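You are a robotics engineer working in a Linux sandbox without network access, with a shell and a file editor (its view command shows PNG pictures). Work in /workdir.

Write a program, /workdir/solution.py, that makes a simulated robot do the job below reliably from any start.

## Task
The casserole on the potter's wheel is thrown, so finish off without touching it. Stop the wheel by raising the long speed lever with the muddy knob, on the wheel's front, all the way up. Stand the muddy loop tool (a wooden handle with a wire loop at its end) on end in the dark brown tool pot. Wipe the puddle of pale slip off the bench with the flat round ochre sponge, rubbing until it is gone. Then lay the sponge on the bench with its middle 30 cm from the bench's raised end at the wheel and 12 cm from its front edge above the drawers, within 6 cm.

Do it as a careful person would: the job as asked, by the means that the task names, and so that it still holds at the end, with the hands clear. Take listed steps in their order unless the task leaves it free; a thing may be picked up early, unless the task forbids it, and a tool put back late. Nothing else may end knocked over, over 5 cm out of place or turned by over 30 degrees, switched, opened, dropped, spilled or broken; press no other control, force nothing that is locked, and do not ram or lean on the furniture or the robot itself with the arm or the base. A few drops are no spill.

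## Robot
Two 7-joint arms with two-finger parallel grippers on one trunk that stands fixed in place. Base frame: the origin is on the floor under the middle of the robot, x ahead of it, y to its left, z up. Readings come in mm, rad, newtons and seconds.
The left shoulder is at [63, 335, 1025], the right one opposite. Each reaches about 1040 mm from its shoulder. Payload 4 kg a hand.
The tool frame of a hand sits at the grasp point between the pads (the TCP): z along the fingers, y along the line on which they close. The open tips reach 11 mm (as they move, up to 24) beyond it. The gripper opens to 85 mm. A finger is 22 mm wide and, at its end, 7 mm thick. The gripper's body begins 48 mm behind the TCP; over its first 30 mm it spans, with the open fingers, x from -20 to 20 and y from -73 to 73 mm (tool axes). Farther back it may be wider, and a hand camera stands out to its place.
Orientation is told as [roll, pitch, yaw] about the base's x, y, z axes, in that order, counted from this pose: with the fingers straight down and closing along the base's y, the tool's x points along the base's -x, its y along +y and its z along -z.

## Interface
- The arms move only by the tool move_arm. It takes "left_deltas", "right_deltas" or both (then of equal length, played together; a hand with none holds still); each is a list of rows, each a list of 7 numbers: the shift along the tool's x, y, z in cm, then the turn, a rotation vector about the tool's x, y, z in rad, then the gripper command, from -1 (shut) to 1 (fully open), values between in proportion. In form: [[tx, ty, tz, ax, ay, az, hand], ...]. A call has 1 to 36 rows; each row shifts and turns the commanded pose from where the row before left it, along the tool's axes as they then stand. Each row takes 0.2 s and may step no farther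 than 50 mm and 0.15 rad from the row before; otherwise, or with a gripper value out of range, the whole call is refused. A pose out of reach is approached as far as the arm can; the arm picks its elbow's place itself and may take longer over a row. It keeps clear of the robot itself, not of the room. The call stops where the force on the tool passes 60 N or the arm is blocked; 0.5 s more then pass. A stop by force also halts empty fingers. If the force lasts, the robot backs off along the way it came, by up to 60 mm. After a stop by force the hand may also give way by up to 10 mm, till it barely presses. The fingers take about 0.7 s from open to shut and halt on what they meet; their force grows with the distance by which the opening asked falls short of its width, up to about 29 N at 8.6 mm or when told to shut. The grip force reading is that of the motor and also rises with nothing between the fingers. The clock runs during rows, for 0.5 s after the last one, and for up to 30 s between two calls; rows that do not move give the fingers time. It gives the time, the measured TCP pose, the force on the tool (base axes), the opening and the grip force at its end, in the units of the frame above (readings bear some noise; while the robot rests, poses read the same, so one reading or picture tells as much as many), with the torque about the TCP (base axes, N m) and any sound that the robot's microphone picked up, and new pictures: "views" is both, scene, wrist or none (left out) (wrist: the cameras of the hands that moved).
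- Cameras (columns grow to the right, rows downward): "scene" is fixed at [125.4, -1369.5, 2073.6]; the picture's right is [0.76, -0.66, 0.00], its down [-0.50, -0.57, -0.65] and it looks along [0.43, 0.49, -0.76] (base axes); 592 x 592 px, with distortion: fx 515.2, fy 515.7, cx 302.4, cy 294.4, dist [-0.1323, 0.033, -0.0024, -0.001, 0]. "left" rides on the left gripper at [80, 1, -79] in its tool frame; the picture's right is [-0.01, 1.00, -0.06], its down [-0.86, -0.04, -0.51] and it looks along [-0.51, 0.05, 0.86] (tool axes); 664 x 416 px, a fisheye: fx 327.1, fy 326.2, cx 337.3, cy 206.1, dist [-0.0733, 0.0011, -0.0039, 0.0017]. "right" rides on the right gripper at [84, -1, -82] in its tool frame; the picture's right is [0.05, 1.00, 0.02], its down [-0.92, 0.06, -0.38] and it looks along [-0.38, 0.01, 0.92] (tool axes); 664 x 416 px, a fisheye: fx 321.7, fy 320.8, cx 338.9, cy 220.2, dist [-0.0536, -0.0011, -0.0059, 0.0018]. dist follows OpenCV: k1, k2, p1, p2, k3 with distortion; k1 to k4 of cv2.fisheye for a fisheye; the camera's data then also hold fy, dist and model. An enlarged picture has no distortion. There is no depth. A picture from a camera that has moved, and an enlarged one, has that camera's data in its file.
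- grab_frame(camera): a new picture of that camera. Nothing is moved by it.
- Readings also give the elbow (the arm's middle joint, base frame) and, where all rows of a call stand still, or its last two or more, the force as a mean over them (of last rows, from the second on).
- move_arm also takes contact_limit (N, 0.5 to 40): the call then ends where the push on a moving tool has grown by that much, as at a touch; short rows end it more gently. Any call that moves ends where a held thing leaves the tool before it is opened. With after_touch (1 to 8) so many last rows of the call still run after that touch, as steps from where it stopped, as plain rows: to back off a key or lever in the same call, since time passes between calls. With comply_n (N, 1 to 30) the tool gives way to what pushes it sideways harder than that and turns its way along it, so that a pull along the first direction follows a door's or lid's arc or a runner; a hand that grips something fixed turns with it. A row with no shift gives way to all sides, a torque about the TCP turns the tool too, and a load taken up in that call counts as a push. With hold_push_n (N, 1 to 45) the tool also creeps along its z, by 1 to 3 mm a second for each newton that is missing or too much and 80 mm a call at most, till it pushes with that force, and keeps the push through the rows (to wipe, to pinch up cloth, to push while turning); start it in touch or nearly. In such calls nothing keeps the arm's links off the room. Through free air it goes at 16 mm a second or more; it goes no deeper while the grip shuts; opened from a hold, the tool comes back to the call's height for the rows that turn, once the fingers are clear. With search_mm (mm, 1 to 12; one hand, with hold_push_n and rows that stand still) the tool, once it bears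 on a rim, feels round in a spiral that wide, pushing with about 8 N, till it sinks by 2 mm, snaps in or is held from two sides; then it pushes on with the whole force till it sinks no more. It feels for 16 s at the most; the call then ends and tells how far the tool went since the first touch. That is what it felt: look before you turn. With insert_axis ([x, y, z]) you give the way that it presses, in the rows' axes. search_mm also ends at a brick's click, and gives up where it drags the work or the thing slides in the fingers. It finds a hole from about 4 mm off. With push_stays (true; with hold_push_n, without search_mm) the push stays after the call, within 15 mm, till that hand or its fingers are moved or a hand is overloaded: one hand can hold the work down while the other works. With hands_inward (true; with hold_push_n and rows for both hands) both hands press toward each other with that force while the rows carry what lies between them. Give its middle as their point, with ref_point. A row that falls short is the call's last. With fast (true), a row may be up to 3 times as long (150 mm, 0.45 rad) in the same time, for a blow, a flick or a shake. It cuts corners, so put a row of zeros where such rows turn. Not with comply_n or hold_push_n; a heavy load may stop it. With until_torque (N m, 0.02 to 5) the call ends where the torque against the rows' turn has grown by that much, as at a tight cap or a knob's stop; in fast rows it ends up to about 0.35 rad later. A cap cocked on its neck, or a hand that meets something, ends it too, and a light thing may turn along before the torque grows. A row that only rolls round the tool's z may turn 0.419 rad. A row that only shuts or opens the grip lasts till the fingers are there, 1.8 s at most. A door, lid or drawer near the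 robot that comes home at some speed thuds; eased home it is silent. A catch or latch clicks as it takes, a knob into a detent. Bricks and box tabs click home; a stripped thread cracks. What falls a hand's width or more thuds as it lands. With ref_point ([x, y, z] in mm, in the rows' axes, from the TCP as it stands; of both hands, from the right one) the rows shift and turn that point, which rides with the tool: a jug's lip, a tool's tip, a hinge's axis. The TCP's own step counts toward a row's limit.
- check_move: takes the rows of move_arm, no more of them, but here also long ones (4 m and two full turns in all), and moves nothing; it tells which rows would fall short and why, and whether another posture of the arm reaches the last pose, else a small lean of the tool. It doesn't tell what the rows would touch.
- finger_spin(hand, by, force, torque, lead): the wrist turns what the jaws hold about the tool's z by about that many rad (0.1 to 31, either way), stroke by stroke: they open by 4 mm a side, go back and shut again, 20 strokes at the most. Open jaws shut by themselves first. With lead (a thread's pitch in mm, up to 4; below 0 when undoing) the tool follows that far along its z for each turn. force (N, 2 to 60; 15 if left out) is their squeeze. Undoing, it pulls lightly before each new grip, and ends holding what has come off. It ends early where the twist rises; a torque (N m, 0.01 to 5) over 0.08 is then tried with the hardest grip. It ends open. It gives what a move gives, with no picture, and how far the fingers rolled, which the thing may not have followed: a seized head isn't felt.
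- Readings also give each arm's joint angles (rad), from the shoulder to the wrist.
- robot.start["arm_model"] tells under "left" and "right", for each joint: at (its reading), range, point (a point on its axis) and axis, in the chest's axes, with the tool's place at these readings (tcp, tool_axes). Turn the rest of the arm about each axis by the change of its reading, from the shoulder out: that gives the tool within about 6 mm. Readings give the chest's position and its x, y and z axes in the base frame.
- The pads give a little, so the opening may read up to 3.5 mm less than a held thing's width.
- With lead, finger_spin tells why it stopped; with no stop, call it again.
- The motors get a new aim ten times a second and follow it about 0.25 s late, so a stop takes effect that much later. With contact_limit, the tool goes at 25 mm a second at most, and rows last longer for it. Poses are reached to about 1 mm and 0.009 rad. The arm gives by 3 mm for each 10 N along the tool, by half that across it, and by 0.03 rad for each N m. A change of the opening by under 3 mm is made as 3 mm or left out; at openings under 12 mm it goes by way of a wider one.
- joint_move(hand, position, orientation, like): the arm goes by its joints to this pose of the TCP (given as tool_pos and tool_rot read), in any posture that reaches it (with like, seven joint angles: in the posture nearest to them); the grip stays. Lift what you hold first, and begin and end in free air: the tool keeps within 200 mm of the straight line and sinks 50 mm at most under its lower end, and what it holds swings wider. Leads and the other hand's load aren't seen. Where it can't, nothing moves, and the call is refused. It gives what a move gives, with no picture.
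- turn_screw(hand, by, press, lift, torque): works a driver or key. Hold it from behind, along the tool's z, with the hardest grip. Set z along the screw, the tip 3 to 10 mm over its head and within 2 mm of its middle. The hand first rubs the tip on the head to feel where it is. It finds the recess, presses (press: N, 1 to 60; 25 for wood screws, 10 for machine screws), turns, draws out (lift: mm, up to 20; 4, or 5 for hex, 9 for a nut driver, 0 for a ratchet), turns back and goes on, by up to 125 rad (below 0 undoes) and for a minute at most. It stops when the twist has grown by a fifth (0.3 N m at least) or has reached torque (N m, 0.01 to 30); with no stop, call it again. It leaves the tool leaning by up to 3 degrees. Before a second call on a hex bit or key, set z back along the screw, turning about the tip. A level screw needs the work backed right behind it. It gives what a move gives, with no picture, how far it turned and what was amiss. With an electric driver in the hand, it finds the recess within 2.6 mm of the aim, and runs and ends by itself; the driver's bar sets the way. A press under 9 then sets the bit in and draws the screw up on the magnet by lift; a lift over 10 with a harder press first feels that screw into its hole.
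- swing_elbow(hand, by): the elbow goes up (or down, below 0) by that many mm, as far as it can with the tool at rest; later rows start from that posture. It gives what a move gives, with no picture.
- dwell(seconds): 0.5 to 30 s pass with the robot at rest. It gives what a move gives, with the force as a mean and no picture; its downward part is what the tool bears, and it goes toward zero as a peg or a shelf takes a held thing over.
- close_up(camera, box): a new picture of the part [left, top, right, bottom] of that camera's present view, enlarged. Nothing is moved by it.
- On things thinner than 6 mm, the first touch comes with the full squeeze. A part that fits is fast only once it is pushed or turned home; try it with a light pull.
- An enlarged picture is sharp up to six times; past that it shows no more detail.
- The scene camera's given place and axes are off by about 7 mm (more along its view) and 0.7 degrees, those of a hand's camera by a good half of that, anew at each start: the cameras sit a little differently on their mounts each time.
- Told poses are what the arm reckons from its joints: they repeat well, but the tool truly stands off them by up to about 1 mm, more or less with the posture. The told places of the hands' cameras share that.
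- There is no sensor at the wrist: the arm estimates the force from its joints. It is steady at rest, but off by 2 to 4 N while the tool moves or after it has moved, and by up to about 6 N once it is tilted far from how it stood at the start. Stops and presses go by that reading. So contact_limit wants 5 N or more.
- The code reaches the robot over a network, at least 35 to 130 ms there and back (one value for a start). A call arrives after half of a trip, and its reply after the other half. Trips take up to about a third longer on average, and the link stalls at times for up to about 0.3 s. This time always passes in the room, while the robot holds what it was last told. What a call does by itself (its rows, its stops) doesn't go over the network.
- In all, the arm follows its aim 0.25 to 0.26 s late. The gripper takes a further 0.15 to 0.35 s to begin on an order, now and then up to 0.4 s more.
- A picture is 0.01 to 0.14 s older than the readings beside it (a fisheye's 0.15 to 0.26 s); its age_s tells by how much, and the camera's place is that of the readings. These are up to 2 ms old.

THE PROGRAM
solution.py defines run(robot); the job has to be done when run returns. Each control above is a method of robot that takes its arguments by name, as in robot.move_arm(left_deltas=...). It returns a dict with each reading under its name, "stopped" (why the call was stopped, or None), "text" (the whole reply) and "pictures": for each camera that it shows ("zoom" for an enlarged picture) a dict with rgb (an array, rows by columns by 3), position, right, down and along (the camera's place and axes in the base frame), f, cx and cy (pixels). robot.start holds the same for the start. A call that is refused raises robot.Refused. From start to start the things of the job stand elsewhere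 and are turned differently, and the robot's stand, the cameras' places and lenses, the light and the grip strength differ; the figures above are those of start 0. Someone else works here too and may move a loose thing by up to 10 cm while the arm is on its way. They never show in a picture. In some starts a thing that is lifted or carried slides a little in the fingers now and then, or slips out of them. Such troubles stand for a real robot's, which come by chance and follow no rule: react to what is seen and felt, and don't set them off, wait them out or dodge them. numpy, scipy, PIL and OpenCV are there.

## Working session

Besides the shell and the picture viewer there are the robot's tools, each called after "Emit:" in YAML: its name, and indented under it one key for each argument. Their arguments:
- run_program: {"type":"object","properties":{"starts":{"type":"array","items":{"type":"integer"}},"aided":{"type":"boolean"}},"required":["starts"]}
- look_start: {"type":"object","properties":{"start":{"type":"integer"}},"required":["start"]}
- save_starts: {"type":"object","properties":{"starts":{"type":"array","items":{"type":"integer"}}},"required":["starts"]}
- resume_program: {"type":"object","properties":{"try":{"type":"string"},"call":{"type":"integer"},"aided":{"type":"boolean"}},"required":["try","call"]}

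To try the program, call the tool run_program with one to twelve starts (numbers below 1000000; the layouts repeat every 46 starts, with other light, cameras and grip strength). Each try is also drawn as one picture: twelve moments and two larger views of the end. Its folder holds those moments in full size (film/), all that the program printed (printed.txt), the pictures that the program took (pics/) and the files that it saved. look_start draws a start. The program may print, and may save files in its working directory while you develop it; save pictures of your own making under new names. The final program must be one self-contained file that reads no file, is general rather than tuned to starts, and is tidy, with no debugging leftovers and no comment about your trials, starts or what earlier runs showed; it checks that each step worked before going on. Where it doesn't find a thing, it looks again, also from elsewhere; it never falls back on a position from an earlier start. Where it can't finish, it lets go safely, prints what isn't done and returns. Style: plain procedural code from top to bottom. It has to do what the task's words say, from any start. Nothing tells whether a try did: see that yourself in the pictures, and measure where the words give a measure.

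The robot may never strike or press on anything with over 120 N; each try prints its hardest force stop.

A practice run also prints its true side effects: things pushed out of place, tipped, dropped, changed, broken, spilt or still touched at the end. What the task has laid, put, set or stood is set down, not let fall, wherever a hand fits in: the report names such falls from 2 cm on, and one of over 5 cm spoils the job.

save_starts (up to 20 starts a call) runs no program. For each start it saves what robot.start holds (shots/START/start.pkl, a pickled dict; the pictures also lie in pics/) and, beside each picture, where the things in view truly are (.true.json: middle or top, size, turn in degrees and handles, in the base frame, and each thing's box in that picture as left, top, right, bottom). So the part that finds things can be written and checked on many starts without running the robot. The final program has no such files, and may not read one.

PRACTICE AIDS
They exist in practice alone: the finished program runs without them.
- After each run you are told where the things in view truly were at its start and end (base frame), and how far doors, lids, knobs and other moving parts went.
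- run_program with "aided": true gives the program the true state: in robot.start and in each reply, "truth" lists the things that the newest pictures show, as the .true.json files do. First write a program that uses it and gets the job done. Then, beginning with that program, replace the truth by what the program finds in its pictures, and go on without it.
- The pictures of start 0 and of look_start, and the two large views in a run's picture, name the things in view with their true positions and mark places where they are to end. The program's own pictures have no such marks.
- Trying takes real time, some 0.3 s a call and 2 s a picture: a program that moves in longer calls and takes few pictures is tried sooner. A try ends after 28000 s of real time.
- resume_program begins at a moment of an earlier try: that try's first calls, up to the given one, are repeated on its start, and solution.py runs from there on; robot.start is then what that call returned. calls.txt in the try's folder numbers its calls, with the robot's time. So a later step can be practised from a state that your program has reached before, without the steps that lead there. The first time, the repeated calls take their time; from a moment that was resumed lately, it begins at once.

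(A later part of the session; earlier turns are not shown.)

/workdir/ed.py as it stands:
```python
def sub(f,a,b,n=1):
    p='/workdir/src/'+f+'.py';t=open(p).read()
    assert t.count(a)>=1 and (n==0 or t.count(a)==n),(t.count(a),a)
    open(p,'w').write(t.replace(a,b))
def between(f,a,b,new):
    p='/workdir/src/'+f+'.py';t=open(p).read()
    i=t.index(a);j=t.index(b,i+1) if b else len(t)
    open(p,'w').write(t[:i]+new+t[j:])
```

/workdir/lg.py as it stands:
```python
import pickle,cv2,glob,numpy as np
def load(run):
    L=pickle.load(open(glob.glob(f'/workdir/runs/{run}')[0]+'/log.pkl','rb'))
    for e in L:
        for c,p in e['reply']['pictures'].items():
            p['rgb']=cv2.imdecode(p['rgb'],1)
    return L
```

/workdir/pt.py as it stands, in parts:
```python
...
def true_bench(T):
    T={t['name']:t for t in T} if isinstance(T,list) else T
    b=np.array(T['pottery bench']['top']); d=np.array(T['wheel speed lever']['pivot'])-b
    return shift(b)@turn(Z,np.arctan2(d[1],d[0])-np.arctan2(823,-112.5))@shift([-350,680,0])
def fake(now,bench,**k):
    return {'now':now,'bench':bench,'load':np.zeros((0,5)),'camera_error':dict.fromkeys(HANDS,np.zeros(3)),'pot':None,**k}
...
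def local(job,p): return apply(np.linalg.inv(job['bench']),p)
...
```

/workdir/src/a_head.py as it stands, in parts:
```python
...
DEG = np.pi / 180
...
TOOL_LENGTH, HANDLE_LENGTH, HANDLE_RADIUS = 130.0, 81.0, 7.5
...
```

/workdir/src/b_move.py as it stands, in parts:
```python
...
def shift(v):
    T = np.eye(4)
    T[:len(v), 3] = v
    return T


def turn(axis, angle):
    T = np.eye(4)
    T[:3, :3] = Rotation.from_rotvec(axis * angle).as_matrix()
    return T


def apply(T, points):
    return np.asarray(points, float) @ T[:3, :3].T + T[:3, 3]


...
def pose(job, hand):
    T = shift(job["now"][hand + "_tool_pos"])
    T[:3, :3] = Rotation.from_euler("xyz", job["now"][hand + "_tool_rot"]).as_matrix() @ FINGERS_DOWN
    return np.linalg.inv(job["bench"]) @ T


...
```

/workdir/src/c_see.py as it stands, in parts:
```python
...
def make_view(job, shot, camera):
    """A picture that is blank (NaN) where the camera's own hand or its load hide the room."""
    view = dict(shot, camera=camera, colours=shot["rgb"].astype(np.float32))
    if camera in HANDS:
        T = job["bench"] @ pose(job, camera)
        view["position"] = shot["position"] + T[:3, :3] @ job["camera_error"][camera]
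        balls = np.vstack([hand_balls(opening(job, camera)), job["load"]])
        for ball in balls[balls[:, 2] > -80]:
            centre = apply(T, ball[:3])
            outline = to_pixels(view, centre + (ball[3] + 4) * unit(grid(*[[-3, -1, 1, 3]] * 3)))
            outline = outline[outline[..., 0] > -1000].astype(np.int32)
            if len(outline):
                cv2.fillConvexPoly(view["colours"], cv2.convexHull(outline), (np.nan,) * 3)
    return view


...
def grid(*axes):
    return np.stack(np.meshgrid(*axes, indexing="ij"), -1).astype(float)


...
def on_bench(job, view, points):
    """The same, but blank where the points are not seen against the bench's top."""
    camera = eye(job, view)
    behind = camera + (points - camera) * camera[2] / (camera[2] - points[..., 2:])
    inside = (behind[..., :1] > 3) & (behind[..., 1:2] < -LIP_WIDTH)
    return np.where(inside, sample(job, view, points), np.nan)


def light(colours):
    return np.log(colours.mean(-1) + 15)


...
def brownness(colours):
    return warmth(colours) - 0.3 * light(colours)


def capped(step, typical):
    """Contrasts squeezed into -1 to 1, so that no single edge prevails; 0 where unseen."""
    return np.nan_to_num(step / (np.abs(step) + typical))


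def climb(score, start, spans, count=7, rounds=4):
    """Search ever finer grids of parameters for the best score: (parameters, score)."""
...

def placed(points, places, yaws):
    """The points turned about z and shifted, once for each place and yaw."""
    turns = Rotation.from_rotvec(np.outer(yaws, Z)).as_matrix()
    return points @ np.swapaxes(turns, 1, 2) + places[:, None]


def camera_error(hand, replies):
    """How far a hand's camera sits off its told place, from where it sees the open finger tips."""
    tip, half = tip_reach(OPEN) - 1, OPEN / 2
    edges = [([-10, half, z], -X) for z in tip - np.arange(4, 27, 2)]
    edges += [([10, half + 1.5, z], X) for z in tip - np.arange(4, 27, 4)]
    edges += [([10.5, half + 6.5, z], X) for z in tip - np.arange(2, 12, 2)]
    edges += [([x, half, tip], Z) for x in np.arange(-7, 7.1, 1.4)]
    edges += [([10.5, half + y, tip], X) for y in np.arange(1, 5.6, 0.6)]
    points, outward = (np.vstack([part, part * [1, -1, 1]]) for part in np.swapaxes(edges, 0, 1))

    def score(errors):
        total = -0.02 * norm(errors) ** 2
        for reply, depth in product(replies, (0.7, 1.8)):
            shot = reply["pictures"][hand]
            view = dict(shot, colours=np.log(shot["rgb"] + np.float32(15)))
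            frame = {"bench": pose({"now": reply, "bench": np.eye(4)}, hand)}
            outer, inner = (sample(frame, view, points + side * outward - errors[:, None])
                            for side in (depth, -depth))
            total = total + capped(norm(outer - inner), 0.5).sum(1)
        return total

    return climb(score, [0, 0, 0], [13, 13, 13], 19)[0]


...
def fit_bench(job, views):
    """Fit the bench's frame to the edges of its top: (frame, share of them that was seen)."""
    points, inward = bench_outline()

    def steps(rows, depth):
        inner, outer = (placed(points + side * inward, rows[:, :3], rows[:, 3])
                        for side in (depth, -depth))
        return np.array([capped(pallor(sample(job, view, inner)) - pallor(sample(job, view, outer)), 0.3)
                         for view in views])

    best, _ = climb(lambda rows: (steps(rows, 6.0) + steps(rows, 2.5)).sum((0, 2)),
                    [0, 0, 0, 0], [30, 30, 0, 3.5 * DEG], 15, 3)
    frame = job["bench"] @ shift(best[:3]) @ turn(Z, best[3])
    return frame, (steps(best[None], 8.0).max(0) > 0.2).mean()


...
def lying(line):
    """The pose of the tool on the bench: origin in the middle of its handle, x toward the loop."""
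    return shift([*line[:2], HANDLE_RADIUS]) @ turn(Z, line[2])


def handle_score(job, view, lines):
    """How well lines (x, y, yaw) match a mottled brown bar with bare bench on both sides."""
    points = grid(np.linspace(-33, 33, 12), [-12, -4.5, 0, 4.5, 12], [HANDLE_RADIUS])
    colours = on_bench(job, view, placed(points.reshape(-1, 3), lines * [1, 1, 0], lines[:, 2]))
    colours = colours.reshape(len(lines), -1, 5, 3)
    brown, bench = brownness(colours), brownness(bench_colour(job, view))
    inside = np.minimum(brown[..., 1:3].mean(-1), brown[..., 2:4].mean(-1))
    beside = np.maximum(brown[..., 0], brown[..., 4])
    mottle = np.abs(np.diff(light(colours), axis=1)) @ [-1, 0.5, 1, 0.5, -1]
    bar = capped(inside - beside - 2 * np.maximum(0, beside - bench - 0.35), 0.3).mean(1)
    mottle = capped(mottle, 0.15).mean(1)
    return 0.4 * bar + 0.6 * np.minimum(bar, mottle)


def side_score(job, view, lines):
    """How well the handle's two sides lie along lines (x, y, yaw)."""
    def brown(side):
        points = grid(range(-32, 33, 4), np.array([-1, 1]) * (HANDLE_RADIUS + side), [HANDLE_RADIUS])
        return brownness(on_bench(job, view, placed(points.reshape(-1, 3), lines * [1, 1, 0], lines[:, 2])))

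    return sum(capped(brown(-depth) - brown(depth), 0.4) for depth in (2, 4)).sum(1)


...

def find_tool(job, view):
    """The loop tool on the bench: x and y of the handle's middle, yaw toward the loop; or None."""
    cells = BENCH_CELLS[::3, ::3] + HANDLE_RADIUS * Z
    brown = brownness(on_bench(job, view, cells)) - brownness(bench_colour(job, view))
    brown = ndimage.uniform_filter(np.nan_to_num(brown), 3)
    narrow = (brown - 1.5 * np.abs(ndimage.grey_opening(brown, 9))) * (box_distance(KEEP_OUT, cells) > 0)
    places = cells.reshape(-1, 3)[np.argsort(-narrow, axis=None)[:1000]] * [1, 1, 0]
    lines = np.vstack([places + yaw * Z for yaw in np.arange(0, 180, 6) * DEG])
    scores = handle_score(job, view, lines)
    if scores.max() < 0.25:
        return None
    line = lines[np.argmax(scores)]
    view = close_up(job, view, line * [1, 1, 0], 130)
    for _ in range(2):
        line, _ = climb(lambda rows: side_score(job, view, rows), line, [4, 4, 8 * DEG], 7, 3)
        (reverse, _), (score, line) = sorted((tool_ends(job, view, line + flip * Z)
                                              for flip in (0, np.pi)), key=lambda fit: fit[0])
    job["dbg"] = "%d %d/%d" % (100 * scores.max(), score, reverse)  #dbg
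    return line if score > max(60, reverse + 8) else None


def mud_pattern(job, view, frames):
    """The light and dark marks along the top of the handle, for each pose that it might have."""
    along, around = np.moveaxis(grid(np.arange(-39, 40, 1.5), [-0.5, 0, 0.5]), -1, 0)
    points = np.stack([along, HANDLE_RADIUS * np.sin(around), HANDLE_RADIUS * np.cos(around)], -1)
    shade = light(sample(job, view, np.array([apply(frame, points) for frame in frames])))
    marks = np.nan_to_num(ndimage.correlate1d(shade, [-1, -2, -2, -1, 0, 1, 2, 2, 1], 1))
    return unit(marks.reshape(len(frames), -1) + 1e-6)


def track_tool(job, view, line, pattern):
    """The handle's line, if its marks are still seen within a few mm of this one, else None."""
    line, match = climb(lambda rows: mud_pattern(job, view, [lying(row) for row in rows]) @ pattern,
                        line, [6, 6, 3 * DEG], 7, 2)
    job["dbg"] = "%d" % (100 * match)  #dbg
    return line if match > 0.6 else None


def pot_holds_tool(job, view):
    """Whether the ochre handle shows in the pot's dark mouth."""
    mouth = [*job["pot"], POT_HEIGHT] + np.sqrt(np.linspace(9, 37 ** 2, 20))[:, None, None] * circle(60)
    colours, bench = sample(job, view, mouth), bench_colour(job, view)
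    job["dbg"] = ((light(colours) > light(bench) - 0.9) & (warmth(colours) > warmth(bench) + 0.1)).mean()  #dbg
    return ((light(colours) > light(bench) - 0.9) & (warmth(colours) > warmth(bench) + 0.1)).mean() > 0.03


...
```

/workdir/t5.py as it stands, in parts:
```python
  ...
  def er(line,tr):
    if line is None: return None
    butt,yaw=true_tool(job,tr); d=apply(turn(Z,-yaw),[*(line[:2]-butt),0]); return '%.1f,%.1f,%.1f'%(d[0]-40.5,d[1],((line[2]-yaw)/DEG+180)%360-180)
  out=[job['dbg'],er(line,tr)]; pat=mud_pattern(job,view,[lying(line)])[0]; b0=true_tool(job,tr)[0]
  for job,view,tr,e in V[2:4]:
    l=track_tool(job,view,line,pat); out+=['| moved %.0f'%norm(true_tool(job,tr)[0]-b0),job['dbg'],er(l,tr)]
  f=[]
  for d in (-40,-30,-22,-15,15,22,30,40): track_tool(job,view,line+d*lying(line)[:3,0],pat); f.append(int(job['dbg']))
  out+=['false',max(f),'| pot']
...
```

View /workdir/my/a.png

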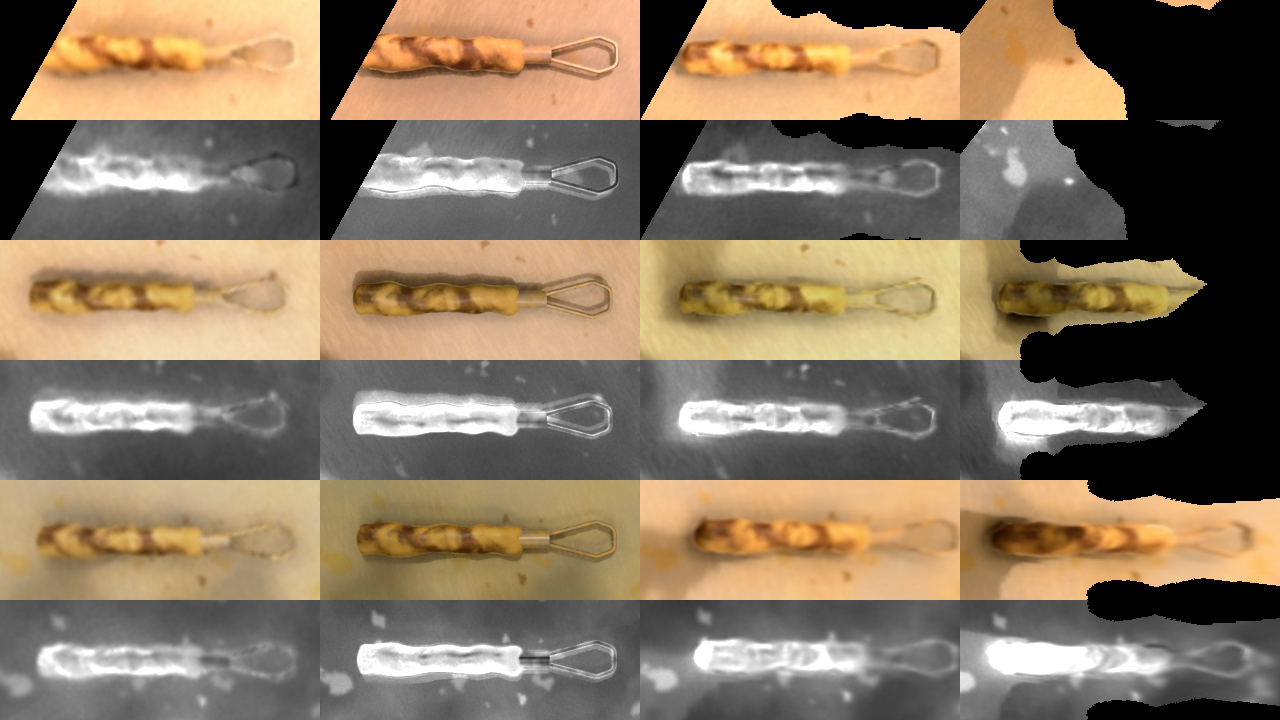

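```bash
cd /workdir && python - <<'E'
from ed import *
between('c_see','def side_score','def find_tool','''def align(job, view, line):
    """Shift a line sideways and turn it, till the handle's sides lie along it."""
    def lines(rows):
        return line + rows[:, :1] * lying(line)[:3, 1] + rows[:, 1:] * Z

    def brown(rows, side):
        points = grid(range(-32, 33, 4), np.array([-1, 1]) * (HANDLE_RADIUS + side), [HANDLE_RADIUS])
        return brownness(on_bench(job, view, placed(points.reshape(-1, 3), lines(rows))))

    def score(rows):
        return sum(capped(brown(rows, -depth) - brown(rows, depth), 0.4) for depth in (2, 4)).sum(1)

    return lines(climb(score, [0, 0], [7, 12 * DEG], 15, 3)[0][None])[0]


def tool_profile(job, view, line, along):
    """Along a line: how much it looks like the handle, and how much like any part of the tool."""
    strip = on_bench(job, view, apply(lying(line), grid(along, range(-26, 27), [0])[:, :, 0]))
    halves = np.array([strip[:, 26:], strip[:, 26::-1]])
    thick = brownness(halves[:, :, 2:7]).mean(2) - brownness(halves[:, :, 12:15]).mean(2)
    edges = np.abs(np.diff(light(halves), 2, axis=2)) + 0.001
    lined = np.log(edges[..., :11].mean(2).min(0) / np.fmin(*edges[..., 14:].mean(2)))
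    return thick.min(0) - 0.17, lined - 0.6


def tool_ends(job, view, line):
    """Slide the tool, loop first, along a line to where it fits: (score, line of its handle)."""
    along, tool = np.arange(-85, 135), np.arange(TOOL_LENGTH)
    thick, lined = tool_profile(job, view, line, along)
    scores = (np.correlate(capped(thick, 0.1), np.where(tool < HANDLE_LENGTH, 1, -0.7))
              + np.correlate(capped(lined, 0.3), np.ones_like(tool)))
    middle = along[np.argmax(scores)] + HANDLE_LENGTH / 2
    return scores.max(), line + middle * lying(line)[:3, 0]


''')
sub('c_see','line, _ = climb(lambda rows: side_score(job, view, rows), line, [4, 4, 8 * DEG], 7, 3)','line = align(job, view, line)')
between('c_see','def mud_pattern','def pot_holds_tool','''def tool_stays(job, view, line):
    """Whether the handle, as far as it can be seen, still lies on this line from end to end."""
    thick, _ = tool_profile(job, view, align(job, view, line), np.arange(-40, 40))
    parts = capped(thick, 0.1).reshape(5, -1).mean(1)
    job["dbg"] = (parts * 100).astype(int)  #dbg
    return parts.min() > -0.15 and parts.mean() > 0.1


''')
between('c_see','def placed(','def camera_error','''def placed(points, lines):
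    """The points turned about z and shifted, once for each line (x, y, yaw)."""
    turns = Rotation.from_rotvec(lines * Z).as_matrix()
    return points @ np.swapaxes(turns, 1, 2) + lines[:, None] * (X + Y)


''')
sub('c_see','lines * [1, 1, 0], lines[:, 2]','lines')
sub('c_see','''        inner, outer = (placed(points + side * inward, rows[:, :3], rows[:, 3])
                        for side in (depth, -depth))''','''        inner, outer = (placed(points + side * inward, rows) for side in (depth, -depth))''')
sub('c_see','[0, 0, 0, 0], [30, 30, 0, 3.5 * DEG], 15, 3)','[0, 0, 0], [30, 30, 3.5 * DEG], 15, 3)')
sub('c_see','shift(best[:3]) @ turn(Z, best[3])','shift(best[:2]) @ turn(Z, best[2])')
sub('c_see','(ball[3] + 4)','(ball[3] + 2)')
E
python - <<'E'
t=open('/workdir/t5.py').read()
t=t.replace(" pat=mud_pattern(job,view,[lying(line)])[0];","").replace("l=track_tool(job,view,line,pat)","l=tool_stays(job,view,line)").replace("job['dbg'],er(l,tr)]","job['dbg'],l]")
t=t.replace("track_tool(job,view,line+d*lying(line)[:3,0],pat); f.append(int(job['dbg']))","f+=[d]*int(tool_stays(job,view,line+d*lying(line)[:3,0]))").replace("max(f)","f")
open('/workdir/t5.py','w').write(t)
E
time python t5.py
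```

```text
1 48 170/118 0.2,-0.5,-0.6 | moved 0 [25 72 71 67 73] True | moved 0 [86 87 76 70 53] True false [-15] | pot in0.074 in0.077 in0.072 tilt 76
3 48 184/126 -1.2,-0.8,0.1 | moved 0 [64 46 66 71 51] True | moved 0 [75 61 71 58 57] True false [] | pot no0.000 in0.072 in0.072 tilt 72
5 45 157/103 -0.3,-0.6,0.4 | moved 0 [34 41 60 38 40] True | moved 0 [58 31 23  4 32] True false [15, 22] | pot no0.000 in0.079 in0.061 tilt 79
9 57 169/119 -2.1,-0.5,-1.0 | moved 0 [56 73 77 75 68] True | moved 0 [17 71 82 79 47] True false [15, 22, 30, 40] | pot in0.084 in0.069 tilt 80
17 45 105/71 0.9,-3.3,1.5 | moved 0 [48 57 73 68 45] True | moved 60 [63 63 75 73 48] True false [-40, -30, -22, -15, 15, 22, 30, 40] | pot no0.000 no0.000 tilt 1
18 48 147/99 1.6,-0.7,0.1 | moved 0 [68 49 61 70 47] True | moved 55 [-67 -62 -65 -63 -66] False false [] | pot no0.000 no0.000 no0.000 tilt 134
24 57 164/109 -0.6,-1.3,-0.5 | moved 0 [51 67 75 75 59] True | moved 74 [-57 -67 -62  -3   0] False false [] | pot no0.000 in0.097 in0.053 tilt 67
30 49 176/126 1.2,1.4,0.1 | moved 0 [37 32 55 51 42] True | moved 0 [22 44 32 57 38] True false [-22, -15] | pot no0.000 in0.072 in0.101 in0.096 tilt 70
1 [0 0] z44 [1 1] z27 [4 2] z47 [0 0] z21 [3 2] z46 [ 0 -2] z29 [1 0] z197
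3 [ 0 -1] z45 [3 0] z28 [9 5] z48 ~[0 2] z23 [7 5] z47 [-2  1] z48 ~[-1  1] z198 no0.000
5 [-1 -2] z45 [ 2 -7] z28 [  5 -12] z49 ~[ 0 -3] z25 ~[-1 -3] z26 [ 1 -1] z17 [-2 -1] z186
9 [1 1] z45 [ 3 -1] z28 [3 1] z47 [3 2] z25 [2 3] z43 [1 1] z49 [6 6] z197 no0.000
12 [0 2] z44 [3 0] z28 ~[5 4] z48 ~[0 1] z23 [4 5] z48 [-1  1] z48 [4 4] z195 no0.000
17 [-1  0] z44 [3 1] z28 [6 1] z49 ~[ 4 -4] z26 [7 0] z49 [-1 -2] z48 [-1  3] z196 no0.000
18 [3 1] z45 [5 0] z26 [16  3] z47 [3 2] z26 [ 3 -1] z42 [ 2 -2] z49 ~[0 2] z184 no0.000
24 [-2  1] z43 [ 2 -1] z27 ~[0 0] z47 [ 2 -1] z23 [ 0 -1] z47 [3 2] z46 [3 3] z196 no0.000
27 [ 1 -1] z46 ~[-34 -61] z26 [12  4] z47 [3 3] z24 [10  2] z46 [2 0] z50 [1 3] z197 no0.000
30 ~[0 0] z44 ~[3 2] z30 ~[10  5] z49 [2 1] z25 [11  3] z49 [ 4 -2] z48 [-2 -2] z196 no0.000
real	0m28.241s
user	0m27.512s
sys	0m1.152s
```

```bash
cd /workdir && python - <<'E'
from ed import *
between('c_see','    thick, _ = tool_profile(job, view, align','def pot_holds_tool','''    thick, _ = tool_profile(job, view, align(job, view, line), np.arange(-72, 40))
    beyond, _, *handle = capped(thick, 0.1).reshape(7, -1).mean(1)
    job["dbg"] = (np.array([beyond, *handle]) * 100).astype(int)  #dbg
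    return beyond < 0.25 and min(handle) > -0.15


''')
E
python t5.py | head -8 | cut -c1-170; python - <<'E'
from pt import *
for run in ('008_start17','008_start18','008_start24'):
    L=load(run); job=fake(None,true_bench(L[0]['reply']['truth'])); out=[]
    for n,e in enumerate(L):
        r=e['reply']
        if 'time_s' in r: t=r['time_s']
        if 'left_tool_pos' in r: job['now']=r
        if 'stand_tool' in e['stack']:
            for q in r.get('truth',[]):
                if q['name']=='muddy loop tool': out.append('%s t%.1f z%.0f %s'%(e['call'][:4],t,pose(job,'right')[2,3],local(job,q['centre'])[:2].round().astype(int)))
    print(run,out[:14])
print([p.get('age_s') for e in L for p in e['reply']['pictures'].values()][:12])
E
```

```text
1 48 170/118 0.2,-0.5,-0.6 | moved 0 [-61  25  72  71  67  73] True | moved 0 [-63  86  87  76  70  53] True false [-15] | pot in0.074 in0.077 in0.072 tilt 76
3 48 184/126 -1.2,-0.8,0.1 | moved 0 [-65  64  46  66  71  51] True | moved 0 [-65  75  61  71  58  57] True false [] | pot no0.000 in0.072 in0.072 tilt 72
5 45 157/103 -0.3,-0.6,0.4 | moved 0 [-65  34  41  60  38  40] True | moved 0 [-67  58  31  23   4  32] True false [15, 22, 30, 40] | pot no0.000 in0.079 in0.061 tilt 79
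9 57 169/119 -2.1,-0.5,-1.0 | moved 0 [-63  56  73  77  75  68] True | moved 0 [-61  17  71  82  79  47] True false [15, 22, 30] | pot in0.084 in0.069 tilt 80
17 45 105/71 0.9,-3.3,1.5 | moved 0 [ 0 48 57 73 68 45] True | moved 60 [ 0 63 63 75 73 48] True false [-40, -30, -22, -15, 15, 22] | pot no0.000 no0.000 tilt 1
18 48 147/99 1.6,-0.7,0.1 | moved 0 [-67  68  49  61  70  47] True | moved 55 [-72 -67 -62 -65 -63 -66] False false [] | pot no0.000 no0.000 no0.000 tilt 134
24 57 164/109 -0.6,-1.3,-0.5 | moved 0 [ 0 51 67 75 75 59] True | moved 74 [  0 -57 -67 -62  -3   0] False false [] | pot no0.000 in0.097 in0.053 tilt 67
30 49 176/126 1.2,1.4,0.1 | moved 0 [-72  37  32  55  51  42] True | moved 0 [-47  22  44  32  57  38] True false [-22, -15] | pot no0.000 in0.072 in0.101 in0.096 tilt 70
008_start17 ['move t46.6 z236 [  61 -349]', 'grab t46.6 z236 [  61 -349]', 'clos t46.6 z236 [  61 -349]', 'move t49.6 z169 [  61 -349]', 'move t51.7 z34 [  61 -349]', 'move t54.4 z24 [  61 -349]', 'move t55.8 z170 [  61 -349]', 'move t60.3 z130 [  61 -349]', 'grab t60.3 z130 [  61 -349]', 'move t61.5 z55 [  71 -307]', 'grab t61.5 z55 [  75 -301]', 'move t63.6 z26 [  74 -263]', 'move t65.1 z26 [  74 -263]', 'move t67.1 z190 [  74 -263]']
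008_start18 ['join t37.4 z427 [  91 -320]', 'move t41.5 z237 [  91 -320]', 'grab t41.5 z237 [  91 -320]', 'clos t41.5 z237 [  91 -320]', 'move t43.9 z170 [  91 -320]', 'move t46.0 z36 [  91 -320]', 'move t48.8 z26 [  91 -320]', 'move t50.2 z170 [  91 -320]', 'move t53.5 z129 [  91 -320]', 'grab t53.5 z129 [  91 -320]', 'move t55.0 z56 [ 120 -274]', 'grab t55.0 z56 [ 121 -275]', 'move t57.2 z41 [ 145 -245]', 'move t58.9 z28 [ 136 -242]']
008_start24 ['join t42.5 z431 [  79 -323]', 'move t44.8 z236 [  79 -323]', 'grab t44.8 z236 [  79 -323]', 'clos t44.8 z236 [  79 -323]', 'move t47.3 z170 [  79 -323]', 'move t48.6 z35 [  79 -323]', 'move t51.7 z23 [  79 -323]', 'move t53.2 z170 [  79 -323]', 'move t57.8 z130 [  79 -323]', 'grab t57.8 z130 [  79 -323]', 'move t59.2 z54 [ 130 -291]', 'grab t59.2 z54 [ 141 -284]', 'move t61.6 z25 [ 152 -277]', 'move t63.2 z25 [ 153 -277]']
[0.053, 0.22, 0.196, 0.182, 0.209, 0.19, 0.202, 0.186, 0.198, 0.208, 0.211, 0.223]
```

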